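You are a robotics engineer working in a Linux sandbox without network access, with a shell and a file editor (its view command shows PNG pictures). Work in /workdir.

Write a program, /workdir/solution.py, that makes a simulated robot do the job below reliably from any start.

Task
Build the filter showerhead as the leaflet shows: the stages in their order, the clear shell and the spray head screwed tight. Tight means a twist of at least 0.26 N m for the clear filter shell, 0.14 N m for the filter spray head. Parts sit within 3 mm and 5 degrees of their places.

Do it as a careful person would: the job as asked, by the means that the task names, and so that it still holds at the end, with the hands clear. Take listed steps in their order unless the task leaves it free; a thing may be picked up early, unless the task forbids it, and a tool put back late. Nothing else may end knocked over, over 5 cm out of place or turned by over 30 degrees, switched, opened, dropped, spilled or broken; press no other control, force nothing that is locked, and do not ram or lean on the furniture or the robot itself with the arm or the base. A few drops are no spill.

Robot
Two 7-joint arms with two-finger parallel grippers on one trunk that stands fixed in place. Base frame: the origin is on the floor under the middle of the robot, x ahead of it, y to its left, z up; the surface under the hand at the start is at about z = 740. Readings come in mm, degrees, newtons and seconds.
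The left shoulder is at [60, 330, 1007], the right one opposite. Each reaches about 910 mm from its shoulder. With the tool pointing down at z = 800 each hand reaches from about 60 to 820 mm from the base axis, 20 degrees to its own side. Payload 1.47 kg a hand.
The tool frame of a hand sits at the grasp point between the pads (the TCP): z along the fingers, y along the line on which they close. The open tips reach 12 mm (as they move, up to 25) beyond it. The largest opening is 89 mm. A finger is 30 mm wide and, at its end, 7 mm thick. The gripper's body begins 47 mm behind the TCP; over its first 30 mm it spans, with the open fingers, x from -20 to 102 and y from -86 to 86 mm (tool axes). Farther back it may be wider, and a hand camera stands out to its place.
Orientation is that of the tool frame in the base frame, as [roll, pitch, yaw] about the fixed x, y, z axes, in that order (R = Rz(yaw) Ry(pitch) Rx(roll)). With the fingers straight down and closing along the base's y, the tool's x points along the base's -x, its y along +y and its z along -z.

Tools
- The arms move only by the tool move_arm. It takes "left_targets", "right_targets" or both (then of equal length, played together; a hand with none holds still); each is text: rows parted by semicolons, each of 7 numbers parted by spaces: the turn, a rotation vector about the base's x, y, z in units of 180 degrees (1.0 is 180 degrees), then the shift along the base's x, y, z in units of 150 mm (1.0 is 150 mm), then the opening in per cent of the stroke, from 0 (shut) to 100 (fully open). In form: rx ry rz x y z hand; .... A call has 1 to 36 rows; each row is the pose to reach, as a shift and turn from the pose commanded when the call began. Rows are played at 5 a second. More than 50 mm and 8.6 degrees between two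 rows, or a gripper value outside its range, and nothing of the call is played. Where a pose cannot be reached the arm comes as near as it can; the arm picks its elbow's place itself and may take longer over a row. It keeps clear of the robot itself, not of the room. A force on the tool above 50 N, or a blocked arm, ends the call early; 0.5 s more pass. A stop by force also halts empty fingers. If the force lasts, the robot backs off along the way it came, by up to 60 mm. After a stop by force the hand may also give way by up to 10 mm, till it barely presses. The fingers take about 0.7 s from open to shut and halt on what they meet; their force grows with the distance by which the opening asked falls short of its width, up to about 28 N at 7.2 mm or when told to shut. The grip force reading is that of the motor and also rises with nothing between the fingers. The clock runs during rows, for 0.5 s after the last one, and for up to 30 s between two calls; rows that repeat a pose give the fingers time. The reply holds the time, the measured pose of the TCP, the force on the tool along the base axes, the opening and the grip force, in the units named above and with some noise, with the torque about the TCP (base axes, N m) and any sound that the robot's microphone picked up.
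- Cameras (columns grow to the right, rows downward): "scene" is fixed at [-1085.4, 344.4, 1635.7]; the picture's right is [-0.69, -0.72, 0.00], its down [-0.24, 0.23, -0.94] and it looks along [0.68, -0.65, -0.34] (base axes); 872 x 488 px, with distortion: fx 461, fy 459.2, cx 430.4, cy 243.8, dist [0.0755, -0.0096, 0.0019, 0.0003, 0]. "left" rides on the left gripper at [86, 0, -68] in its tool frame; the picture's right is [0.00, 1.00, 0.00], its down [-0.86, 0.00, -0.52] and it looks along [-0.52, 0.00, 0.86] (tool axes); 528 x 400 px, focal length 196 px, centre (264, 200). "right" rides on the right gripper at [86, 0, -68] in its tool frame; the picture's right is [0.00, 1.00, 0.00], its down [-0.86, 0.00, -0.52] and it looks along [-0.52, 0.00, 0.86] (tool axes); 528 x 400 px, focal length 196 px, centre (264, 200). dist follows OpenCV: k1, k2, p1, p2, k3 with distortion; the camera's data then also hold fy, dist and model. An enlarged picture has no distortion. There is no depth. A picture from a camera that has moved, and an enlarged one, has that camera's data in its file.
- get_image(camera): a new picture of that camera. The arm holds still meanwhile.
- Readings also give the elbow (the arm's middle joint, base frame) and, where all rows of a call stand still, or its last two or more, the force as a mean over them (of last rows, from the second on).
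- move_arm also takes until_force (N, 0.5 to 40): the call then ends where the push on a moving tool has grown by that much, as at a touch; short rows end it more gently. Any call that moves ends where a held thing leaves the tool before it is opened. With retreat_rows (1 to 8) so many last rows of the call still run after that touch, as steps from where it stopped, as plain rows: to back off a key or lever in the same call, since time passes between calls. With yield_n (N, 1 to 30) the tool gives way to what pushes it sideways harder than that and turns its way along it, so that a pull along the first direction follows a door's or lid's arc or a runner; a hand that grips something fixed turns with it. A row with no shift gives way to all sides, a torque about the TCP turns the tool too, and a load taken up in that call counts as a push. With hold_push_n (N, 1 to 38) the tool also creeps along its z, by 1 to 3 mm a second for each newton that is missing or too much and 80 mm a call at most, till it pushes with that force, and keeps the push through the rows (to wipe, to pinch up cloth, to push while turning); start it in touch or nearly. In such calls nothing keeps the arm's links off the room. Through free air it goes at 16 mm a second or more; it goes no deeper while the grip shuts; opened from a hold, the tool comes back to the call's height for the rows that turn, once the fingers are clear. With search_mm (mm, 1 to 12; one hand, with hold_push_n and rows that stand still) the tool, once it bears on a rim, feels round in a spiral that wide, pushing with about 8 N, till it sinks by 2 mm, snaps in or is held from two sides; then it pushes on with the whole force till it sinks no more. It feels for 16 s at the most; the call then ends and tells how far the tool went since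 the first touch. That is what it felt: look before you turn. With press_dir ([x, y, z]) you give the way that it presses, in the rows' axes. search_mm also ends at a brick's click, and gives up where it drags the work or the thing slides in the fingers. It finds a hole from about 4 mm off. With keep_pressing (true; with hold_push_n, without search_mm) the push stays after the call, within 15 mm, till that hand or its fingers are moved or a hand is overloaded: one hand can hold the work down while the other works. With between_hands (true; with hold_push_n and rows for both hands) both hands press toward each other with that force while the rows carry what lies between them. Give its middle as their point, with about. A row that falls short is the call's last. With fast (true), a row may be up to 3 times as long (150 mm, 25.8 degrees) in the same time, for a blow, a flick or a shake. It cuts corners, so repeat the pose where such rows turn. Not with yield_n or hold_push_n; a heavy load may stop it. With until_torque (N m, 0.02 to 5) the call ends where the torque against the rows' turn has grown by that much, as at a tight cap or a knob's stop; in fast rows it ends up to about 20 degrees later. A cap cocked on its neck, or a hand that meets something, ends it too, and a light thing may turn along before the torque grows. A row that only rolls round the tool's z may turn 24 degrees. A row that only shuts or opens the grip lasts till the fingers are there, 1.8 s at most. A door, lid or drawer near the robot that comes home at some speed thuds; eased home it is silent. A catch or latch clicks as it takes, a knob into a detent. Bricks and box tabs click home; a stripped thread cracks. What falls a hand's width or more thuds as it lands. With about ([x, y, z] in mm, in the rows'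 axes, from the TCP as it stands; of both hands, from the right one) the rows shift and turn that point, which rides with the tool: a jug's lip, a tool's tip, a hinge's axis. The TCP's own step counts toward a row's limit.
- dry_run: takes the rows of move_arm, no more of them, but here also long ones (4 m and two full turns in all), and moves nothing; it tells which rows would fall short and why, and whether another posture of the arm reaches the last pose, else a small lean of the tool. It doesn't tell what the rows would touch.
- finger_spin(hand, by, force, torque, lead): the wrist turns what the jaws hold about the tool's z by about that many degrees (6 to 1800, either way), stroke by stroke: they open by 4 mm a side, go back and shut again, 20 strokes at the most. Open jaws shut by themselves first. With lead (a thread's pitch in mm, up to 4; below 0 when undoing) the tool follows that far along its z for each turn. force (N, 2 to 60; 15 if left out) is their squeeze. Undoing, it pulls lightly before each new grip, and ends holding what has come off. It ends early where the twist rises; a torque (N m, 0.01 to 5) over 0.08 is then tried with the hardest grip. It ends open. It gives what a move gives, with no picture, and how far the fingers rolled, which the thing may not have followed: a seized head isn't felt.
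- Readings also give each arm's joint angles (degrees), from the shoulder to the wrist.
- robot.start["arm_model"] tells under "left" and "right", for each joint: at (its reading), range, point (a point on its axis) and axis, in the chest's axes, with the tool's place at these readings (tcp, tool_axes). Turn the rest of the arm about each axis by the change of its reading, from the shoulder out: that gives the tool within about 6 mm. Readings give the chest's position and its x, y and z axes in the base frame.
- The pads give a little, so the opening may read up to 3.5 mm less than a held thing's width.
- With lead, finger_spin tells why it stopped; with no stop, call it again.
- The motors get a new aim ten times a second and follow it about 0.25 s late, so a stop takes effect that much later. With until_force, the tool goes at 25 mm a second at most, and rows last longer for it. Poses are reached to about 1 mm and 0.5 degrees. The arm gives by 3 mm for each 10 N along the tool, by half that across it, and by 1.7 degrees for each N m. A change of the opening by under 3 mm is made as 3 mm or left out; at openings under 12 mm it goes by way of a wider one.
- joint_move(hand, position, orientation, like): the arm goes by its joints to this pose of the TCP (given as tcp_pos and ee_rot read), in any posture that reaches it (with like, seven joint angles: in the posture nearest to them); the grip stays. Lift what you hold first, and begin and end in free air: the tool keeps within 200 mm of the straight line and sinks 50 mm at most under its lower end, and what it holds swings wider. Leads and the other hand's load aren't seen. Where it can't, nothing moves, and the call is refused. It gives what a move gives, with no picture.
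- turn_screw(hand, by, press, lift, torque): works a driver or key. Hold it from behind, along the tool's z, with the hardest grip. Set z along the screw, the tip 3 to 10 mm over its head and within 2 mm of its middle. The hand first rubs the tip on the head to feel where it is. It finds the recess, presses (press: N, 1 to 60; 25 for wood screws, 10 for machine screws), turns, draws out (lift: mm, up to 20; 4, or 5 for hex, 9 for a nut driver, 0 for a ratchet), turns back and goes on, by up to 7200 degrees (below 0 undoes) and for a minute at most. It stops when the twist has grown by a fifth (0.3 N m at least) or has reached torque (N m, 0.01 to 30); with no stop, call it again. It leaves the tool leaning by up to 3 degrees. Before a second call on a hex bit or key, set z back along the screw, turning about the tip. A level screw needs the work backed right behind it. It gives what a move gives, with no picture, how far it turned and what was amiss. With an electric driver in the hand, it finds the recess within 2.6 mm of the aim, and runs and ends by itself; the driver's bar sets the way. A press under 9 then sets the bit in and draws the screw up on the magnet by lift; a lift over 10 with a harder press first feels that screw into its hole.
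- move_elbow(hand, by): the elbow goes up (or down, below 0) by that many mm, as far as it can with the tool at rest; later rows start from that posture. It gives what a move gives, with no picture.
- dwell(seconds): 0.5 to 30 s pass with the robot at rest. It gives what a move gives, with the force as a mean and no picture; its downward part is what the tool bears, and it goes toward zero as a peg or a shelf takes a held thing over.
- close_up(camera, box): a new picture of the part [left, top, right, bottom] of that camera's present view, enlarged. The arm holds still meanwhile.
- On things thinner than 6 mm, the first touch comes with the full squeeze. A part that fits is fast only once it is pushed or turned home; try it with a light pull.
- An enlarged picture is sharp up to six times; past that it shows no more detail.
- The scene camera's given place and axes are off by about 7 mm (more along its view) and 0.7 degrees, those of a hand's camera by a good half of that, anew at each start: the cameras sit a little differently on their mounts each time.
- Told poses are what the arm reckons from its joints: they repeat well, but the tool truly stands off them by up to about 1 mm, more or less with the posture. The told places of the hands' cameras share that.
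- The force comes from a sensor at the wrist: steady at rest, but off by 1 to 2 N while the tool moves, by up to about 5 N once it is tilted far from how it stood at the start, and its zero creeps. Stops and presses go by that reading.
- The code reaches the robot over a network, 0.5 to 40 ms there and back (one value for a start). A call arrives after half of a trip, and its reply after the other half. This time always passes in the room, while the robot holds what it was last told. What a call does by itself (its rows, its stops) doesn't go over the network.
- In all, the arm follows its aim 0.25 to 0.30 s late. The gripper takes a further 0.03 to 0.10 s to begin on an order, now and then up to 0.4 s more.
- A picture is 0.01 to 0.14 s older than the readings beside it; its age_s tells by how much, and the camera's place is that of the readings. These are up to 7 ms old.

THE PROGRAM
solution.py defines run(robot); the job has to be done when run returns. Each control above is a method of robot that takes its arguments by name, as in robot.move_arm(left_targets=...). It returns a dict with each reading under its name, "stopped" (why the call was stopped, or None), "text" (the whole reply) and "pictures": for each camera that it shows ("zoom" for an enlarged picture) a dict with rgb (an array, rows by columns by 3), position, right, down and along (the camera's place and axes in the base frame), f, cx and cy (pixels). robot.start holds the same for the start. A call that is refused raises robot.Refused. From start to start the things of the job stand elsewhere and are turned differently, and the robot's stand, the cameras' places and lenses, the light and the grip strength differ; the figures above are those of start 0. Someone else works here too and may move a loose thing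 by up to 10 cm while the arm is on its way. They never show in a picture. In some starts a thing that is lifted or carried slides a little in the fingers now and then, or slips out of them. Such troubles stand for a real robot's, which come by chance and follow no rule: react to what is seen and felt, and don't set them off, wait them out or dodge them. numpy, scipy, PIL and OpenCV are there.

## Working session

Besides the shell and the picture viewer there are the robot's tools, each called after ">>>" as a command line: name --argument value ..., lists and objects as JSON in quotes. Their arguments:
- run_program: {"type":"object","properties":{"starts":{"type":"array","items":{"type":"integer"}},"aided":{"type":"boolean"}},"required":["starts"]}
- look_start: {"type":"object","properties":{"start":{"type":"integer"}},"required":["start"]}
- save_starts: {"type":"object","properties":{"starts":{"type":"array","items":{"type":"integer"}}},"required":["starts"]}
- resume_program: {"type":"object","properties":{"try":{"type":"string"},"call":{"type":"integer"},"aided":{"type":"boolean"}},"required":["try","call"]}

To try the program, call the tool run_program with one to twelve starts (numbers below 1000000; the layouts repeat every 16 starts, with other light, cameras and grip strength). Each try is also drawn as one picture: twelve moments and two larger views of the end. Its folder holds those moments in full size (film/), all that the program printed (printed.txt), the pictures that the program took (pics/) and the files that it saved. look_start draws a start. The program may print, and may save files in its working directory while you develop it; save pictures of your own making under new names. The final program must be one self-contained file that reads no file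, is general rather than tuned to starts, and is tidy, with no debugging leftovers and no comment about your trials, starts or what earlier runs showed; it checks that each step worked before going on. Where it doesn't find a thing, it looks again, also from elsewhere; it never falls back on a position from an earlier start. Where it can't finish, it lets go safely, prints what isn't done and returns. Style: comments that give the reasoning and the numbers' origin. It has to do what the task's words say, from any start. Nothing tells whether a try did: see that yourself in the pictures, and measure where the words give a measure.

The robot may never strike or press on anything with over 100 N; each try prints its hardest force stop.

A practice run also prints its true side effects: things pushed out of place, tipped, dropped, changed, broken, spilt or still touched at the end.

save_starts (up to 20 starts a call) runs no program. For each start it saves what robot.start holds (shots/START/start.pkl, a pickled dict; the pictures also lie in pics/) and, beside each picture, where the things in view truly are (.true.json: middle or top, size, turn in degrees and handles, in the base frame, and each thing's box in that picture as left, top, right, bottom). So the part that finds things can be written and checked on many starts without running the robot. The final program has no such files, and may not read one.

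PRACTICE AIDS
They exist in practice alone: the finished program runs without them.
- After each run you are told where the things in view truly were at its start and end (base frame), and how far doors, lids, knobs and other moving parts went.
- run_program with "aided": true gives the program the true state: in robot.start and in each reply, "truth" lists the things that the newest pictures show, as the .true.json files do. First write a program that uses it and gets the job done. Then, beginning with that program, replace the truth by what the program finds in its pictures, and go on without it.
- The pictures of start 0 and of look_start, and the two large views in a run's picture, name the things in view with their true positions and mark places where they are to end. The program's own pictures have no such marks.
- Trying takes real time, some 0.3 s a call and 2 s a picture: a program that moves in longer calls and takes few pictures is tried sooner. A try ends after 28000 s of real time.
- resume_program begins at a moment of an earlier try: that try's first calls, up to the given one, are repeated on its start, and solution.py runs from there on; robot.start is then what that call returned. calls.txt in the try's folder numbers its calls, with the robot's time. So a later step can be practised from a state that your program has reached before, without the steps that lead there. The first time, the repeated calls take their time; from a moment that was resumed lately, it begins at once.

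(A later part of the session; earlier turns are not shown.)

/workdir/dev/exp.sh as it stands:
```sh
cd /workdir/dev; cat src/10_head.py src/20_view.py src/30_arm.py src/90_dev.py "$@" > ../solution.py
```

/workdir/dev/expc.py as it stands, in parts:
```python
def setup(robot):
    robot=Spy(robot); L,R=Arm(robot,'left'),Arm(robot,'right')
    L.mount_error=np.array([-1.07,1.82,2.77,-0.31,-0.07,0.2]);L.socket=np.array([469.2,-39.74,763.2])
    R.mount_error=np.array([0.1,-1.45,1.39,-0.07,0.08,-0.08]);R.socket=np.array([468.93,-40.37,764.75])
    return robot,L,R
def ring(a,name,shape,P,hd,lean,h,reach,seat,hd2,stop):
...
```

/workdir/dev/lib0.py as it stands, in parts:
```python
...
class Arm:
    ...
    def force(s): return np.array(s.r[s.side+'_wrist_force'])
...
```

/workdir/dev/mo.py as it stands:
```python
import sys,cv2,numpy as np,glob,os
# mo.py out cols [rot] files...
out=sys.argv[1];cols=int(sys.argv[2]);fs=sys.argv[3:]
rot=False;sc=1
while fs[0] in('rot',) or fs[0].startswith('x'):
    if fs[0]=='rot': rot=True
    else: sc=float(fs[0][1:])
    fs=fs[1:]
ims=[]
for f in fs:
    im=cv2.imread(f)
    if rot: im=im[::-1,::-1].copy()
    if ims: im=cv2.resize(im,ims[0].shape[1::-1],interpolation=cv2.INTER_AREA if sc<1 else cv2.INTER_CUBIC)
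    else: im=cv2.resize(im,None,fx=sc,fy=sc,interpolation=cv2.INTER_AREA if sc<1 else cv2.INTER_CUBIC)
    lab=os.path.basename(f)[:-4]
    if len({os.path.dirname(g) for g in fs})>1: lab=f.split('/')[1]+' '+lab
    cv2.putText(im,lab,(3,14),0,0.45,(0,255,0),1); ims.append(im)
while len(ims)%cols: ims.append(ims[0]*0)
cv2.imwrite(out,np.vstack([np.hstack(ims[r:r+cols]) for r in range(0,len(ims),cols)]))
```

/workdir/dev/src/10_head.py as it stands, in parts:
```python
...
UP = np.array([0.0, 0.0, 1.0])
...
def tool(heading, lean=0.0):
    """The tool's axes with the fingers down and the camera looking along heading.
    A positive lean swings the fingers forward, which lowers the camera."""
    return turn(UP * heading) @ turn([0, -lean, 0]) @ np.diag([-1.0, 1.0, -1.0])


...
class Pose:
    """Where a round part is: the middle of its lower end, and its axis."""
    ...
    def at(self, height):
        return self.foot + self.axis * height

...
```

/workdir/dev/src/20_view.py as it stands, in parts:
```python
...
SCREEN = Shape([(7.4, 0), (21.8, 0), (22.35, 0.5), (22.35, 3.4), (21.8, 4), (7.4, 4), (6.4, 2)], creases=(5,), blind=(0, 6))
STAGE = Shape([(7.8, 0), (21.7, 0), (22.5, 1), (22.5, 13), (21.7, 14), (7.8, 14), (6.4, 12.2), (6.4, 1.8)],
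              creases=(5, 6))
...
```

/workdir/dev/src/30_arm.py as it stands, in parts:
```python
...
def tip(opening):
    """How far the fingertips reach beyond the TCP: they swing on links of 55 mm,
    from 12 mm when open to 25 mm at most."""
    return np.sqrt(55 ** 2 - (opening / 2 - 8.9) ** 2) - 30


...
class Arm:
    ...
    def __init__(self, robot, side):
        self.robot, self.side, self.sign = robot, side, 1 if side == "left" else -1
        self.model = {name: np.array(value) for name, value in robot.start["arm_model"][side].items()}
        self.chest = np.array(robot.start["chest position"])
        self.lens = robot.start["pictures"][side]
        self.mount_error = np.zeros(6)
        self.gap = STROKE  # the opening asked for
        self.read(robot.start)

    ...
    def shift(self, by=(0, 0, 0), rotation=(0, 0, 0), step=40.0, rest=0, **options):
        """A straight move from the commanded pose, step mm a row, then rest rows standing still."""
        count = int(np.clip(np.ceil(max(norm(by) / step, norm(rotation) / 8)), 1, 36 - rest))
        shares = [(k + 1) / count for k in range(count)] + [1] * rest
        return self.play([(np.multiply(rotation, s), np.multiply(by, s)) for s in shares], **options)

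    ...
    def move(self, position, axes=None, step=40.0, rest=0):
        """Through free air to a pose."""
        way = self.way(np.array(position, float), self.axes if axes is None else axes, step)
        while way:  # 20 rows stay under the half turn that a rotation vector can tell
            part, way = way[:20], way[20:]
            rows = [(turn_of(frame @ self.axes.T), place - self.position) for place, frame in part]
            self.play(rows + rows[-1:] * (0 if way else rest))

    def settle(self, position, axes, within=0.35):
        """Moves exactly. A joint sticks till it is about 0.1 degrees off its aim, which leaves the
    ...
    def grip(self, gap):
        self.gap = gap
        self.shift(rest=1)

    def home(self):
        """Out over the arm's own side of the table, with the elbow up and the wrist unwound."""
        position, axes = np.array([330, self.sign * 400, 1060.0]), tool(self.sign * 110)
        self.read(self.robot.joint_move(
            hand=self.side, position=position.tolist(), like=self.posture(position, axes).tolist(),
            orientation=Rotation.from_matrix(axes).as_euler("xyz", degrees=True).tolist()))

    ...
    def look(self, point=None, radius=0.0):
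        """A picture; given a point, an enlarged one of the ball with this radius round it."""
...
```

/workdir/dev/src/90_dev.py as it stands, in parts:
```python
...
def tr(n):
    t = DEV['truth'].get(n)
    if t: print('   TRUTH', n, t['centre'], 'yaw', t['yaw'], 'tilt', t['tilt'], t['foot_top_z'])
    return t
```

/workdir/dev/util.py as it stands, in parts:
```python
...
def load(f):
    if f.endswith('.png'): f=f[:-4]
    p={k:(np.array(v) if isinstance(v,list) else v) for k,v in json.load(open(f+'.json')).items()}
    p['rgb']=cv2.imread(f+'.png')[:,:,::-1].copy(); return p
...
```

View /workdir/dev/a.png

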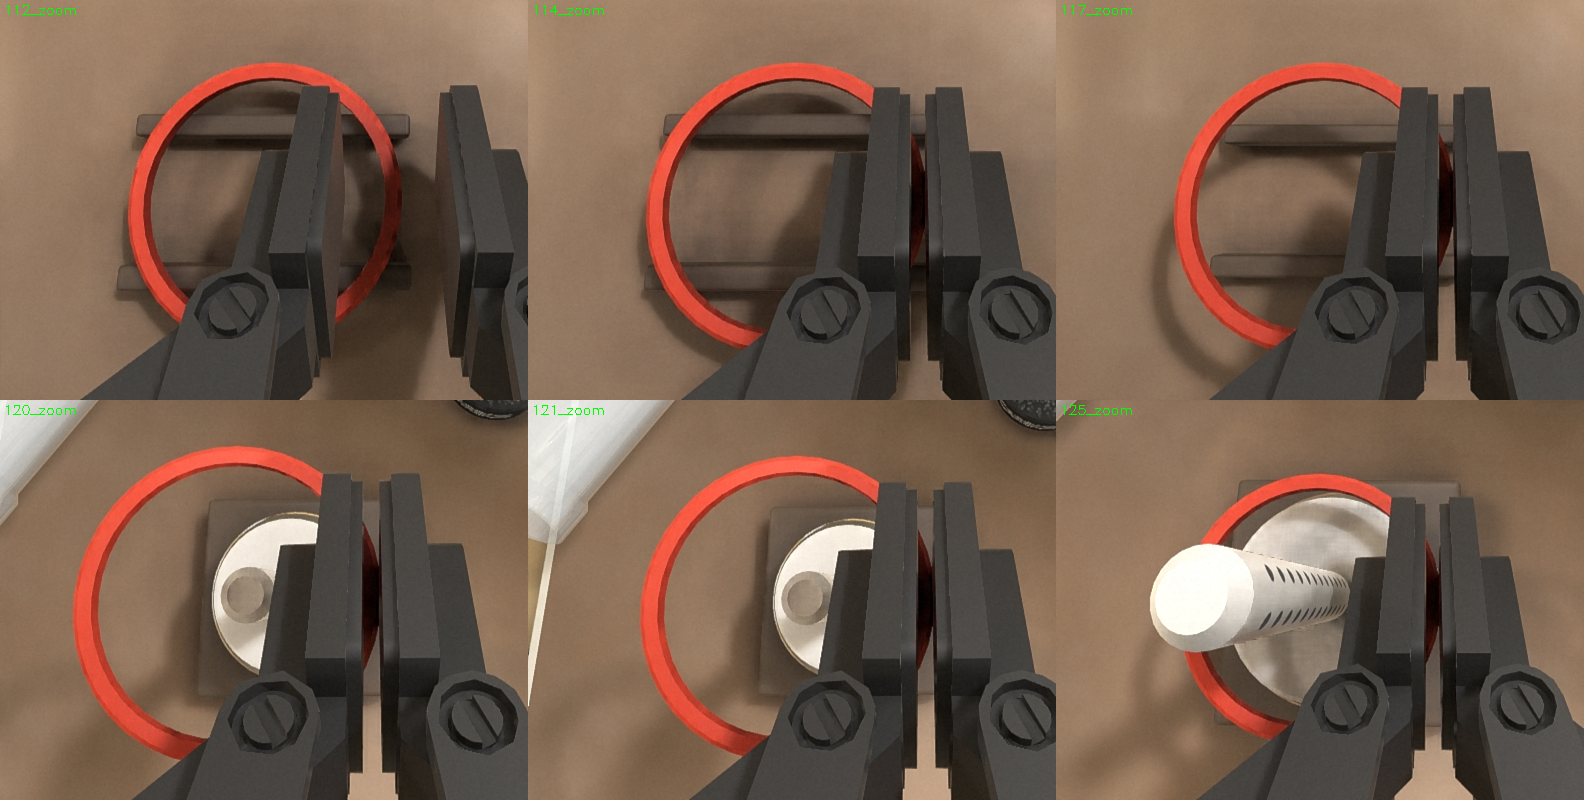

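```bash
cd /workdir
sed -i 's/self.gap = STROKE  # the opening asked for/self.gap = STROKE  # the opening asked for\n        if robot.start[side + "_gripper_force"] > 10: self.gap = 0  #DEV\n        elif robot.start[side + "_opening"] < 87: self.gap = robot.start[side + "_opening"]  #DEV/' dev/src/30_arm.py
cat > dev/exp6.py <<'E'
OFF=[0,1.5,0]
def run(robot):
    robot,L,R=setup(robot); a=L
    a.settle(np.array([441.6,-33.2,822])+OFF,a.axes); a.shift(-UP*5,step=2,until_force=3); tr('seal'); a.grip(12); tr('seal'); a.shift(UP*90,step=20); a.look(a.socket+UP*20,45); tr('seal')
E
bash dev/exp.sh expc.py exp6.py
```

```text
(no output)
```

>>> resume_program --try "runs/015_start6" --call 100 --aided true

```text
start 6: the program ran to its end; ended at 150 s after 6 calls; force stops 0; side effects: none; picture: runs/016_start6/film.png
truly, at the start (base frame, mm): shower filter base middle [340.0, 6.0, 809.0], turned -81.0 degrees; filter housing seal middle [359.0, 84.0, 757.0], turned -90.0 degrees; steel filter screen middle [359.0, 175.0, 758.0], turned -90.0 degrees; cotton filter stage middle [578.0, -199.0, 755.0], turned -50.0 degrees; copper filter stage middle [507.0, 267.0, 747.0], turned 11.0 degrees; carbon filter stage middle [386.0, -134.0, 755.0], turned 153.0 degrees; mineral filter stage middle [477.0, 158.0, 755.0], turned 78.0 degrees; steel filter screen middle [359.0, -255.0, 758.0], turned -90.0 degrees; flow restrictor middle [438.0, -137.0, 757.0], turned -26.0 degrees; clear filter shell middle [566.0, -114.0, 776.0], turned -123.0 degrees; filter spray head middle [586.0, 222.0, 780.0], turned -98.0 degrees; brown work board middle [444.0, -40.0, 752.0], turned -90.0 degrees; shower filter leaflet middle [749.0, -10.0, 873.0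], turned -93.0 degrees
truly, at the end (base frame, mm): shower filter base middle [469.0, -40.0, 809.0], turned -90.0 degrees; filter housing seal middle [468.0, -39.0, 793.0], turned -89.0 degrees; steel filter screen middle [359.0, 175.0, 758.0], turned -90.0 degrees; cotton filter stage middle [578.0, -199.0, 755.0], turned -50.0 degrees; copper filter stage middle [507.0, 267.0, 747.0], turned 11.0 degrees; carbon filter stage middle [386.0, -134.0, 755.0], turned 153.0 degrees; mineral filter stage middle [477.0, 158.0, 755.0], turned 78.0 degrees; steel filter screen middle [359.0, -255.0, 758.0], turned -90.0 degrees; flow restrictor middle [438.0, -137.0, 757.0], turned -26.0 degrees; clear filter shell middle [578.0, -123.0, 776.0], turned -37.0 degrees; filter spray head middle [586.0, 222.0, 780.0], turned -98.0 degrees; brown work board middle [444.0, -40.0, 752.0], turned -90.0 degrees; shower filter leaflet middle [749.0, -10.0, 873.0], turned -93.0 degrees; purple work board middle [524.0, -50.0, 536.0], turned -90.0 degrees
  #1 __init__<setup l t144.9 p[441.8 -32.6 825.4] h90 F[-0.4  0.4 -0.5] T[-0.13 -0.03  0.05] op4.0 g25.6
  #1 __init__<setup r t144.9 p[ 331.  -399.6 1059.8] h110 F[-0.1  0.   0.2] T[-0.01 -0.02  0.01] op40.0 g0.1
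  #2 move<settle l t145.9 p[441.5 -31.8 822.4] h90 F[-0.5  0.4 -0.5] T[-0.11 -0.04  0.07] op4.0 g25.1
  #3 shift l t147.2 p[441.4 -31.7 819.7] h90 F[-0.4  0.4 -0.1] T[-0.15 -0.04  0.04] op4.0 g25.5 stopped in row 3 (left hand): the force on the tool changed by as much as was asked; the commanded pose now lies on the row's line, as far along as the tool got
   TRUTH seal [468.0, -38.0, 799.0] yaw -89.0 tilt 5 [795.0, 804.0]
  #4 shift<grip l t148.4 p[441.3 -31.8 819.9] h90 F[-1.   0.2  0.4] T[-0.15 -0.03  0.04] op12.0 g0.0
   TRUTH seal [468.0, -38.0, 792.0] yaw -89.0 tilt 2 [789.0, 796.0]
  #5 shift l t150.0 p[441.5 -31.7 910. ] h90 F[-0.5 -0.1 -0.6] T[-0.1  -0.03  0.05] op12.0 g0.2
   TRUTH seal [468.0, -39.0, 793.0] yaw -89.0 tilt 2 [789.0, 796.0]
```

```bash
cd /workdir && sed -i 's/^OFF=.*/OFF=[0.6,-0.3,0]/' dev/exp6.py && bash dev/exp.sh expc.py exp6.py
```

```text
(no output)
```

>>> resume_program --try "runs/015_start6" --call 100 --aided true

```text
start 6: the program ran to its end; ended at 151 s after 7 calls; force stops 0; side effects: none; picture: runs/017_start6/film.png
truly, at the start (base frame, mm): shower filter base middle [340.0, 6.0, 809.0], turned -81.0 degrees; filter housing seal middle [359.0, 84.0, 757.0], turned -90.0 degrees; steel filter screen middle [359.0, 175.0, 758.0], turned -90.0 degrees; cotton filter stage middle [578.0, -199.0, 755.0], turned -50.0 degrees; copper filter stage middle [507.0, 267.0, 747.0], turned 11.0 degrees; carbon filter stage middle [386.0, -134.0, 755.0], turned 153.0 degrees; mineral filter stage middle [477.0, 158.0, 755.0], turned 78.0 degrees; steel filter screen middle [359.0, -255.0, 758.0], turned -90.0 degrees; flow restrictor middle [438.0, -137.0, 757.0], turned -26.0 degrees; clear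 filter shell middle [566.0, -114.0, 776.0], turned -123.0 degrees; filter spray head middle [586.0, 222.0, 780.0], turned -98.0 degrees; brown work board middle [444.0, -40.0, 752.0], turned -90.0 degrees; shower filter leaflet middle [749.0, -10.0, 873.0], turned -93.0 degrees
truly, at the end (base frame, mm): shower filter base middle [469.0, -40.0, 809.0], turned -90.0 degrees; filter housing seal middle [469.0, -40.0, 792.0], turned -89.0 degrees; cotton filter stage middle [578.0, -199.0, 755.0], turned -50.0 degrees; carbon filter stage middle [386.0, -134.0, 755.0], turned 153.0 degrees; steel filter screen middle [359.0, -255.0, 758.0], turned -90.0 degrees; flow restrictor middle [438.0, -137.0, 757.0], turned -26.0 degrees; clear filter shell middle [578.0, -123.0, 776.0], turned -37.0 degrees; filter spray head middle [586.0, 222.0, 780.0], turned -98.0 degrees; brown work board middle [444.0, -40.0, 752.0], turned -90.0 degrees; shower filter leaflet middle [749.0, -10.0, 873.0], turned -93.0 degrees; purple work board middle [524.0, -50.0, 536.0], turned -90.0 degrees
  #1 __init__<setup l t144.9 p[442.1 -32.8 825.6] h90 F[-0.4  0.5 -0.6] T[-0.13 -0.03  0.05] op4.0 g26.1
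  #1 __init__<setup r t144.9 p[ 331.  -399.7 1060. ] h110 F[0.  0.  0.2] T[ 0.   -0.01  0.01] op40.0 g0.0
  #2 move<settle l t145.9 p[441.8 -34.1 822.3] h90 F[-0.4  0.5 -0.6] T[-0.13 -0.02  0.05] op4.0 g25.7
  #3 settle l t147.2 p[442.1 -33.8 822.1] h90 F[-0.5  0.4 -0.5] T[-0.12 -0.03  0.05] op4.0 g25.6
  #4 shift l t148.6 p[442.  -33.5 819.7] h90 F[-0.5  0.4  0.1] T[-0.1  -0.04  0.07] op4.0 g25.4 stopped in row 3 (left hand): the force on the tool changed by as much as was asked; the commanded pose now lies on the row's line, as far along as the tool got
   TRUTH seal [469.0, -40.0, 799.0] yaw -89.0 tilt 5 [795.0, 804.0]
  #5 shift<grip l t149.7 p[441.9 -33.5 820. ] h90 F[-1.  -0.1  0.5] T[-0.1  -0.03  0.05] op12.0 g0.0
   TRUTH seal [469.0, -40.0, 792.0] yaw -89.0 tilt 2 [788.0, 795.0]
  #6 shift l t151.3 p[442.  -33.1 910.3] h90 F[-0.4  0.5 -0.6] T[-0.14 -0.03  0.04] op12.0 g0.1
   TRUTH seal [469.0, -40.0, 792.0] yaw -89.0 tilt 2 [788.0, 795.0]
```

```bash
cd /workdir && python3 dev/mo.py dev/a.png 2 x1.5 runs/016_start6/pics/*zoom.png runs/017_start6/pics/*zoom.png; tail -2 runs/017_start6/calls.txt; python3 -c "
import json
for t in json.load(open('shots/6/pics/000_left.true.json')): print(t)"
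```

```text
106 151.3 s move_arm
107 151.3 s close_up
time_s
things
```

View /workdir/dev/a.png

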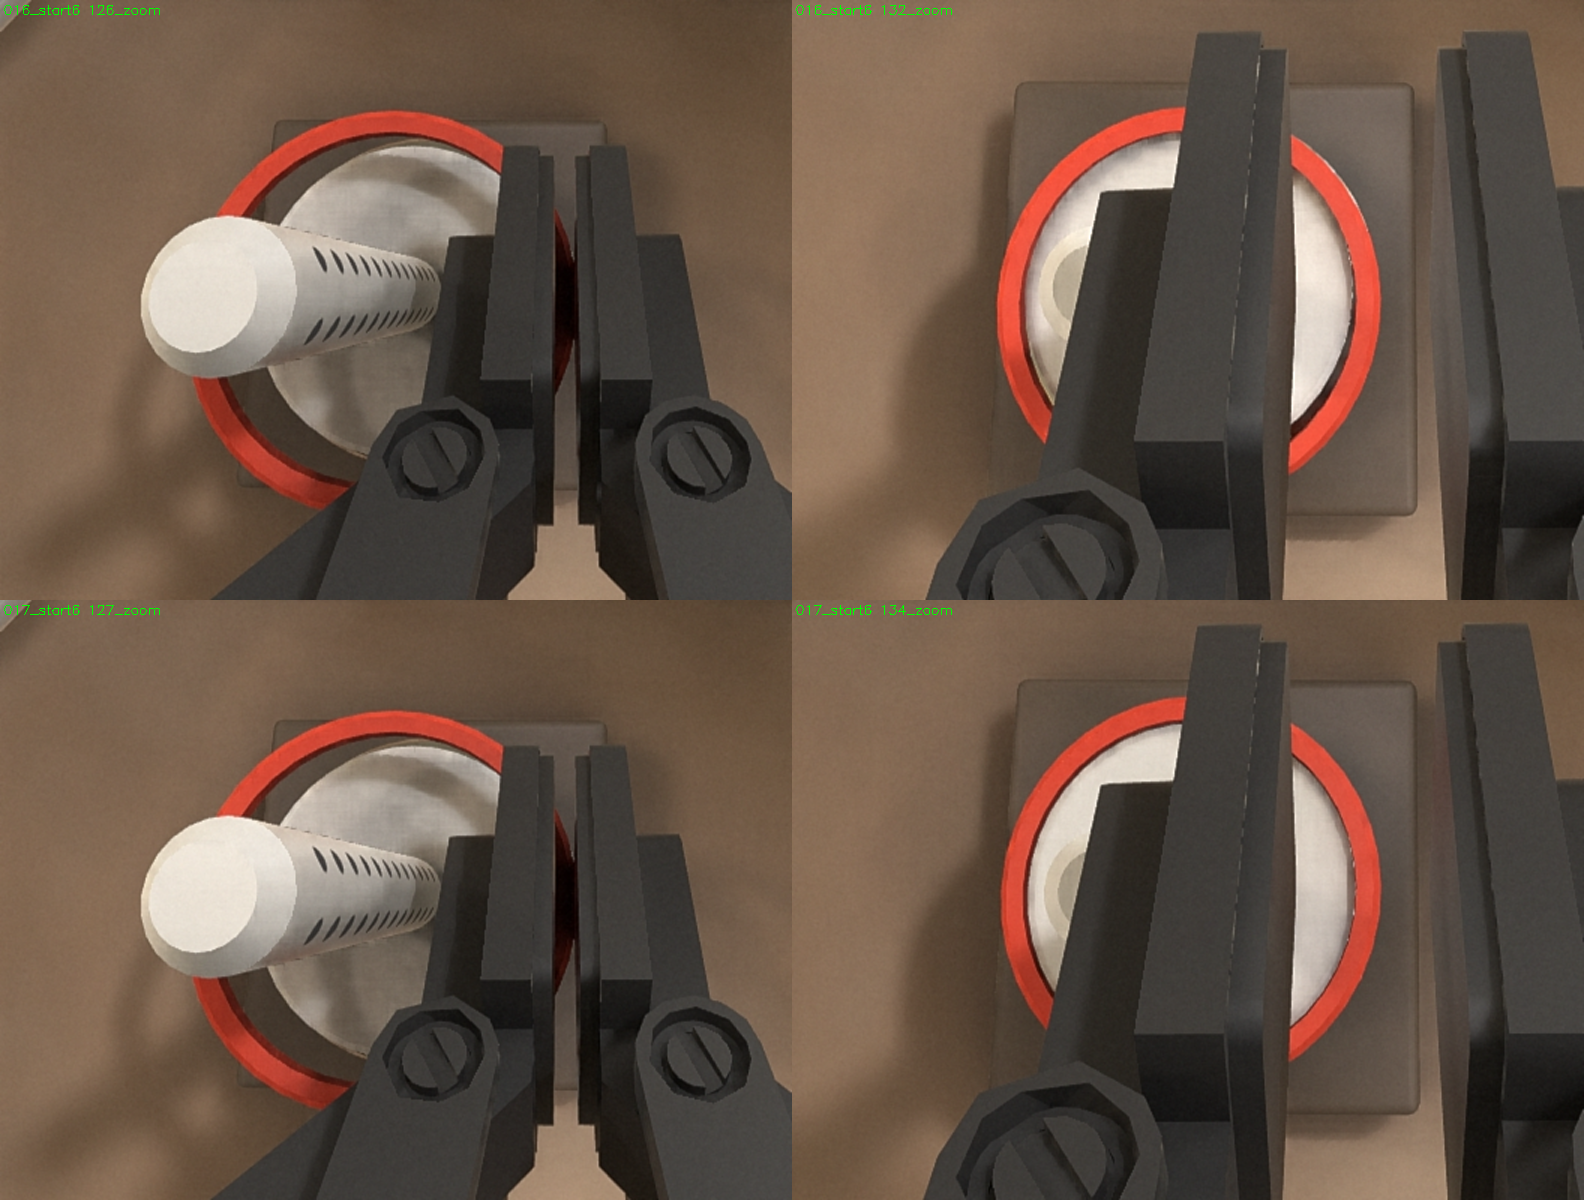

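View /workdir/runs/017_start6/film.png

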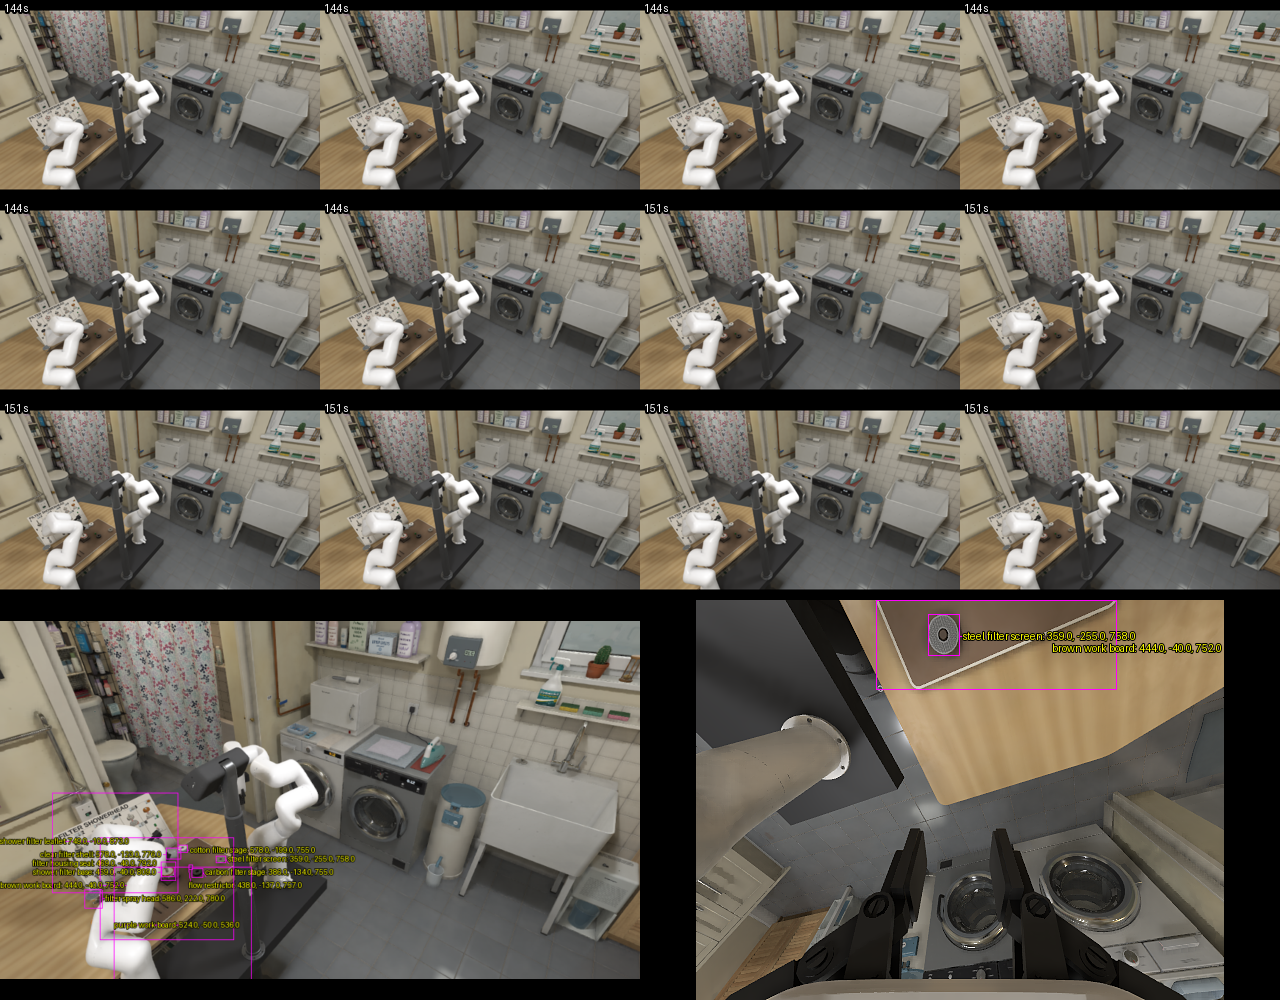

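```bash
cd /workdir && tail -1 runs/016_start6/calls.txt; cat > dev/exp7.py <<'E'
def run(robot):
    robot,L,R=setup(robot); a=L
    Rt=tool(90,-40); a.gap=52; g=np.array([-16,0,tip(52)]); B=Pose([469.1,-39.8,748])
    a.move(B.at(135)-Rt@g,Rt); a.move(B.at(55)-Rt@g,Rt,step=20); a.settle(B.at(52)-Rt@g,Rt); a.look(B.at(44),45)
    for k in range(10):
        s=a.shift(-UP*2,step=2,rest=2); a.look(B.at(44),45) if k in (3,6,9) else 0; tr('seal')
        if a.force[2]>20: break
    a.shift(UP*100,step=20);a.look(B.at(34),45);tr('seal')
E
bash dev/exp.sh expc.py exp7.py
```

```text
106 150.0 s close_up
```

>>> resume_program --try "runs/016_start6" --call 106 --aided true

```text
start 6: the program ran to its end; ended at 169 s after 21 calls; force stops 0; side effects: none; picture: runs/018_start6/film.png
truly, at the start (base frame, mm): shower filter base middle [340.0, 6.0, 809.0], turned -81.0 degrees; filter housing seal middle [359.0, 84.0, 757.0], turned -90.0 degrees; steel filter screen middle [359.0, 175.0, 758.0], turned -90.0 degrees; cotton filter stage middle [578.0, -199.0, 755.0], turned -50.0 degrees; copper filter stage middle [507.0, 267.0, 747.0], turned 11.0 degrees; carbon filter stage middle [386.0, -134.0, 755.0], turned 153.0 degrees; mineral filter stage middle [477.0, 158.0, 755.0], turned 78.0 degrees; steel filter screen middle [359.0, -255.0, 758.0], turned -90.0 degrees; flow restrictor middle [438.0, -137.0, 757.0], turned -26.0 degrees; clear filter shell middle [566.0, -114.0, 776.0], turned -123.0 degrees; filter spray head middle [586.0, 222.0, 780.0], turned -98.0 degrees; brown work board middle [444.0, -40.0, 752.0], turned -90.0 degrees; shower filter leaflet middle [749.0, -10.0, 873.0], turned -93.0 degrees
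truly, at the end (base frame, mm): shower filter base middle [469.0, -40.0, 809.0], turned -90.0 degrees; filter housing seal middle [469.0, -39.0, 782.0], turned -89.0 degrees; cotton filter stage middle [578.0, -199.0, 755.0], turned -50.0 degrees; copper filter stage middle [507.0, 267.0, 747.0], turned 11.0 degrees; carbon filter stage middle [386.0, -134.0, 755.0], turned 153.0 degrees; steel filter screen middle [359.0, -255.0, 758.0], turned -90.0 degrees; flow restrictor middle [438.0, -137.0, 757.0], turned -26.0 degrees; clear filter shell middle [578.0, -123.0, 776.0], turned -37.0 degrees; filter spray head middle [586.0, 222.0, 780.0], turned -98.0 degrees; brown work board middle [444.0, -40.0, 752.0], turned -90.0 degrees; shower filter leaflet middle [749.0, -10.0, 873.0], turned -93.0 degrees; purple work board middle [524.0, -50.0, 536.0], turned -90.0 degrees
  #1 __init__<setup l t151.0 p[441.5 -31.7 909.7] h90 F[-0.4  0.3 -0.6] T[-0.13 -0.02  0.04] op12.0 g0.0
  #1 __init__<setup r t151.0 p[ 331.  -399.6 1059.8] h110 F[-0.1  0.   0. ] T[ 0.   -0.02  0.01] op40.0 g0.0
  #2 move l t152.0 p[468.8 -37.6 910.6] h90 F[-0.5  0.4 -0.4] T[-0.12 -0.06  0.06] op52.0 g0.2
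  #3 move l t153.5 p[469.  -38.2 829.9] h90 F[-0.1  0.5 -0.7] T[-0.13 -0.01  0.03] op52.0 g0.0
  #4 move<settle l t154.5 p[469.7 -37.5 827.6] h90 F[-0.1  0.4 -0.3] T[-0.1  -0.01  0.02] op52.0 g0.0
  #5 settle l t155.9 p[469.  -37.5 826.9] h90 F[-0.3  0.4 -0.4] T[-0.11 -0.03  0.03] op52.0 g0.2
  #7 shift l t157.0 p[469.1 -37.6 824.9] h90 F[-0.4  0.2 -0.4] T[-0.07 -0.04  0.04] op52.0 g0.1
   TRUTH seal [468.0, -39.0, 793.0] yaw -89.0 tilt 2 [789.0, 796.0]
  #8 shift l t158.2 p[469.3 -37.5 823.1] h90 F[-0.3  0.5 -0.3] T[-0.11 -0.03  0.05] op52.0 g0.1
   TRUTH seal [468.0, -39.0, 793.0] yaw -89.0 tilt 2 [789.0, 796.0]
  #9 shift l t159.4 p[469.2 -37.8 821.3] h90 F[-0.5 -0.2  1. ] T[-0.1  -0.03  0.07] op52.0 g0.1
   TRUTH seal [468.0, -39.0, 792.0] yaw -89.0 tilt 2 [789.0, 796.0]
  #10 shift l t160.5 p[469.3 -37.8 820.9] h90 F[-1.   0.3  3.3] T[-0.1  -0.06  0.07] op52.0 g0.1
   TRUTH seal [469.0, -39.0, 792.0] yaw -89.0 tilt 2 [789.0, 795.0]
  #12 shift l t161.7 p[469.8 -37.7 819.1] h90 F[-1.   0.4  3.3] T[-0.1  -0.05  0.04] op52.0 g0.2
   TRUTH seal [469.0, -39.0, 790.0] yaw -89.0 tilt 6 [785.0, 796.0]
  #13 shift l t162.9 p[469.9 -37.9 817. ] h90 F[-1.3  0.4  3.9] T[-0.12 -0.02  0.03] op52.0 g0.3
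   TRUTH seal [469.0, -39.0, 788.0] yaw -89.0 tilt 11 [780.0, 795.0]
  #14 shift l t164.0 p[469.8 -37.8 816.6] h90 F[-0.7 -0.7  6.6] T[-0.13 -0.01  0.03] op52.0 g0.2
   TRUTH seal [469.0, -39.0, 788.0] yaw -89.0 tilt 12 [780.0, 796.0]
  #16 shift l t165.2 p[469.9 -38.  815.2] h90 F[-1.  -0.6  7.4] T[-0.13 -0.01  0.04] op52.4 g0.3
   TRUTH seal [469.0, -39.0, 786.0] yaw -90.0 tilt 13 [778.0, 795.0]
  #17 shift l t166.4 p[470.1 -38.  815. ] h90 F[-1.3 -0.5 10.5] T[-0.13 -0.02  0.05] op52.4 g1.5
   TRUTH seal [469.0, -39.0, 786.0] yaw -90.0 tilt 13 [778.0, 795.0]
  #18 shift l t167.6 p[469.9 -38.  810.7] h90 F[-0.5 -0.8  7. ] T[-0.16 -0.02  0.04] op52.4 g0.9
   TRUTH seal [469.0, -39.0, 782.0] yaw -90.0 tilt 5 [778.0, 787.0]
  #20 shift l t169.1 p[469.  -37.8 907.1] h90 F[-0.2  0.3 -0.4] T[-0.09 -0.01  0.02] op52.0 g0.0
   TRUTH seal [469.0, -39.0, 782.0] yaw -89.0 tilt 4 [778.0, 787.0]
```

```bash
cd /workdir && cat > dev/exp7.py <<'E'
def run(robot):
    robot,L,R=setup(robot); a=L
    a.gap=52; g=np.array([-16,0,tip(52)]); B=Pose([469.1,-39.8,748])
    Rt=tool(90,-40); a.move(B.at(135)-Rt@g,Rt); a.move(B.at(55)-Rt@g,Rt,step=20)
    for hd,z in ((90,41),(180,36),(90,28),(180,28)):
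        Rt=tool(hd,-40); a.settle(B.at(53)-Rt@g,Rt,0.5)
        a.shift(UP*(z-53),step=3,until_force=18,rest=2); print('tip at',(a.position+a.axes@g)[2]-748); tr('seal')
        a.move(B.at(53)-Rt@g,Rt,step=10)
    a.look(B.at(34),45)
    a.shift(UP*100,step=20);a.look(B.at(34),45);tr('seal')
    ring(L,'screen0',SCREEN,Pose([359,175,756]),90,-30,2,7,44,110,6)
    L.home()
    ring(R,'cotton',STAGE,Pose([578,-199,748]),-40,0,10,5,48,-90,2)
    R.home()
    ring(L,'copper',STAGE,Pose([507,267,740]),90,0,10,7,62,90,1);L.home()
    ring(R,'carbon',STAGE,Pose([386,-134,748]),-180,0,10,7,76,-90,1);R.home()
    ring(L,'mineral',STAGE,Pose([477,158,748]),90,0,10,7,90,90,1);L.home()
    ring(R,'screen1',SCREEN,Pose([359,-255,756]),-90,0,2,6,104,-90,5)
E
bash dev/exp.sh expc.py exp7.py
```

```text
(no output)
```

>>> resume_program --try "runs/016_start6" --call 106 --aided true

```text
start 6: the program ran to its end; ended at 360 s after 164 calls; force stops 0; side effects: none; picture: runs/019_start6/film.png
truly, at the start (base frame, mm): shower filter base middle [340.0, 6.0, 809.0], turned -81.0 degrees; filter housing seal middle [359.0, 84.0, 757.0], turned -90.0 degrees; steel filter screen middle [359.0, 175.0, 758.0], turned -90.0 degrees; cotton filter stage middle [578.0, -199.0, 755.0], turned -50.0 degrees; copper filter stage middle [507.0, 267.0, 747.0], turned 11.0 degrees; carbon filter stage middle [386.0, -134.0, 755.0], turned 153.0 degrees; mineral filter stage middle [477.0, 158.0, 755.0], turned 78.0 degrees; steel filter screen middle [359.0, -255.0, 758.0], turned -90.0 degrees; flow restrictor middle [438.0, -137.0, 757.0], turned -26.0 degrees; clear filter shell middle [566.0, -114.0, 776.0], turned -123.0 degrees; filter spray head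 middle [586.0, 222.0, 780.0], turned -98.0 degrees; brown work board middle [444.0, -40.0, 752.0], turned -90.0 degrees; shower filter leaflet middle [749.0, -10.0, 873.0], turned -93.0 degrees
truly, at the end (base frame, mm): shower filter base middle [469.0, -40.0, 809.0], turned -90.0 degrees; filter housing seal middle [470.0, -40.0, 780.0], turned -89.0 degrees; steel filter screen middle [469.0, -40.0, 794.0], turned -69.0 degrees; cotton filter stage middle [469.0, -41.0, 803.0], turned -101.0 degrees; copper filter stage middle [469.0, -40.0, 817.0], turned 13.0 degrees; carbon filter stage middle [469.0, -41.0, 831.0], turned -114.0 degrees; mineral filter stage middle [469.0, -41.0, 845.0], turned 77.0 degrees; steel filter screen middle [469.0, -40.0, 854.0], turned -90.0 degrees; flow restrictor middle [438.0, -137.0, 757.0], turned -26.0 degrees; clear filter shell middle [578.0, -123.0, 776.0], turned -37.0 degrees; brown work board middle [444.0, -40.0, 752.0], turned -90.0 degrees; shower filter leaflet middle [749.0, -10.0, 873.0], turned -93.0 degrees
tilt 0 [748.0, 870.0]
  #142 home l t335.5 p[ 330.4  399.5 1060.4] h110 F[-0.3  0.   0.2] T[ 0.   -0.05  0.01] op54.8 g0.0
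  #143 move<ring r t336.9 p[ 330.4 -400.   930.1] h110 F[-0.2 -0.1  0.5] T[ 0.02 -0.03  0.01] op64.8 g0.0
  #144 move<ring r t339.1 p[ 358.7 -255.9  930.2] h90 F[-0.1 -0.6  0.4] T[ 0.1  -0.03  0.02] op64.8 g0.1
  #145 move<ring r t340.8 p[ 358.3 -254.9  825.4] h90 F[-1.1 -0.4  0.6] T[ 0.04 -0.14  0.02] op64.8 g0.0
screen1 lying [ 359.01 -255.21  756.38] axis [-0.02 -0.11  0.99] fit 0.71
   TRUTH screen1 [359.0, -255.0, 758.0] yaw -90.0 tilt 0 [756.0, 760.0]
  #147 move<settle<ring r t342.1 p[ 358.7 -256.9  790.6] h90 F[ 0.3 -0.5  0.7] T[0.08 0.04 0.02] op64.8 g0.1
  #148 shift<ring r t344.0 p[ 359.  -256.1  775.7] h90 F[-0.2 -0.2  0.5] T[ 0.04 -0.04  0.02] op64.8 g0.1
  #149 shift<grip<ring r t345.4 p[ 358.9 -256.1  775.7] h90 F[-0.1 -0.3  0.8] T[ 0.04 -0.01  0.02] op44.8 g28.5
  #150 shift<ring r t346.8 p[ 358.7 -256.5  795.9] h90 F[ 0.1 -0.1  0.5] T[0.03 0.   0.02] op44.8 g27.9
  #151 move<ring r t348.1 p[ 359.  -256.   929.5] h90 F[ 0.1 -0.3  0. ] T[0.03 0.01 0.03] op44.8 g28.0
  #152 move<ring r t350.3 p[469.1 -85.7 908.4] h90 F[ 0.1 -0.3  0.4] T[0.04 0.01 0.02] op44.8 g28.7
tube [468.97 -40.4  749.08] axis [-0.  0.  1.] fit 0.94
held [469.03 -85.7  889.07] axis [0. 0. 1.] fit 0.00 -> [469.12 -84.65 889.47] axis [-0.01  0.01  1.  ] fit 0.87
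   TRUTH screen1 [469.0, -85.0, 891.0] yaw -90.0 tilt 1 [888.0, 893.0]
  #155 move<ring r t351.4 p[469.2 -41.2 907.2] h90 F[ 0.3 -0.4  0.4] T[0.06 0.02 0.02] op44.8 g28.1
  #156 move<settle<ring r t352.3 p[468.3 -41.8 893.2] h90 F[-0.1 -0.4  0.5] T[ 0.06 -0.02  0.02] op44.8 g27.7
  #157 settle<ring r t353.7 p[468.5 -41.8 893.4] h90 F[ 0.1 -0.4  0.6] T[0.07 0.   0.02] op44.8 g28.2
  #158 settle<ring r t355.0 p[468.5 -41.8 893.5] h90 F[ 0.1 -0.4  0.6] T[0.06 0.   0.02] op44.8 g27.7
  #159 settle<ring r t356.4 p[468.7 -41.7 893.6] h90 F[ 0.3 -0.3  0.8] T[0.05 0.03 0.02] op44.8 g27.6
  #160 shift<ring r t357.8 p[468.7 -41.3 876.3] h90 F[-0.1 -0.1  0.3] T[ 0.03 -0.02  0.03] op44.8 g28.0
   TRUTH screen1 [469.0, -40.0, 859.0] yaw -90.0 tilt 0 [856.0, 861.0]
  #162 shift<grip<ring r t358.9 p[468.7 -41.3 876.3] h90 F[-0.2 -0.2  0.5] T[ 0.04 -0.04  0.03] op54.8 g0.0
  #163 shift<ring r t360.5 p[468.7 -40.9 986.7] h90 F[-0.1 -0.2  0.7] T[ 0.04 -0.02  0.02] op54.8 g0.1
   TRUTH screen1 [469.0, -40.0, 854.0] yaw -90.0 tilt 0 [852.0, 856.0]
   TRUTH base [469.0, -40.0, 809.0] yaw -90.0 tilt 0 [748.0, 870.0]
```

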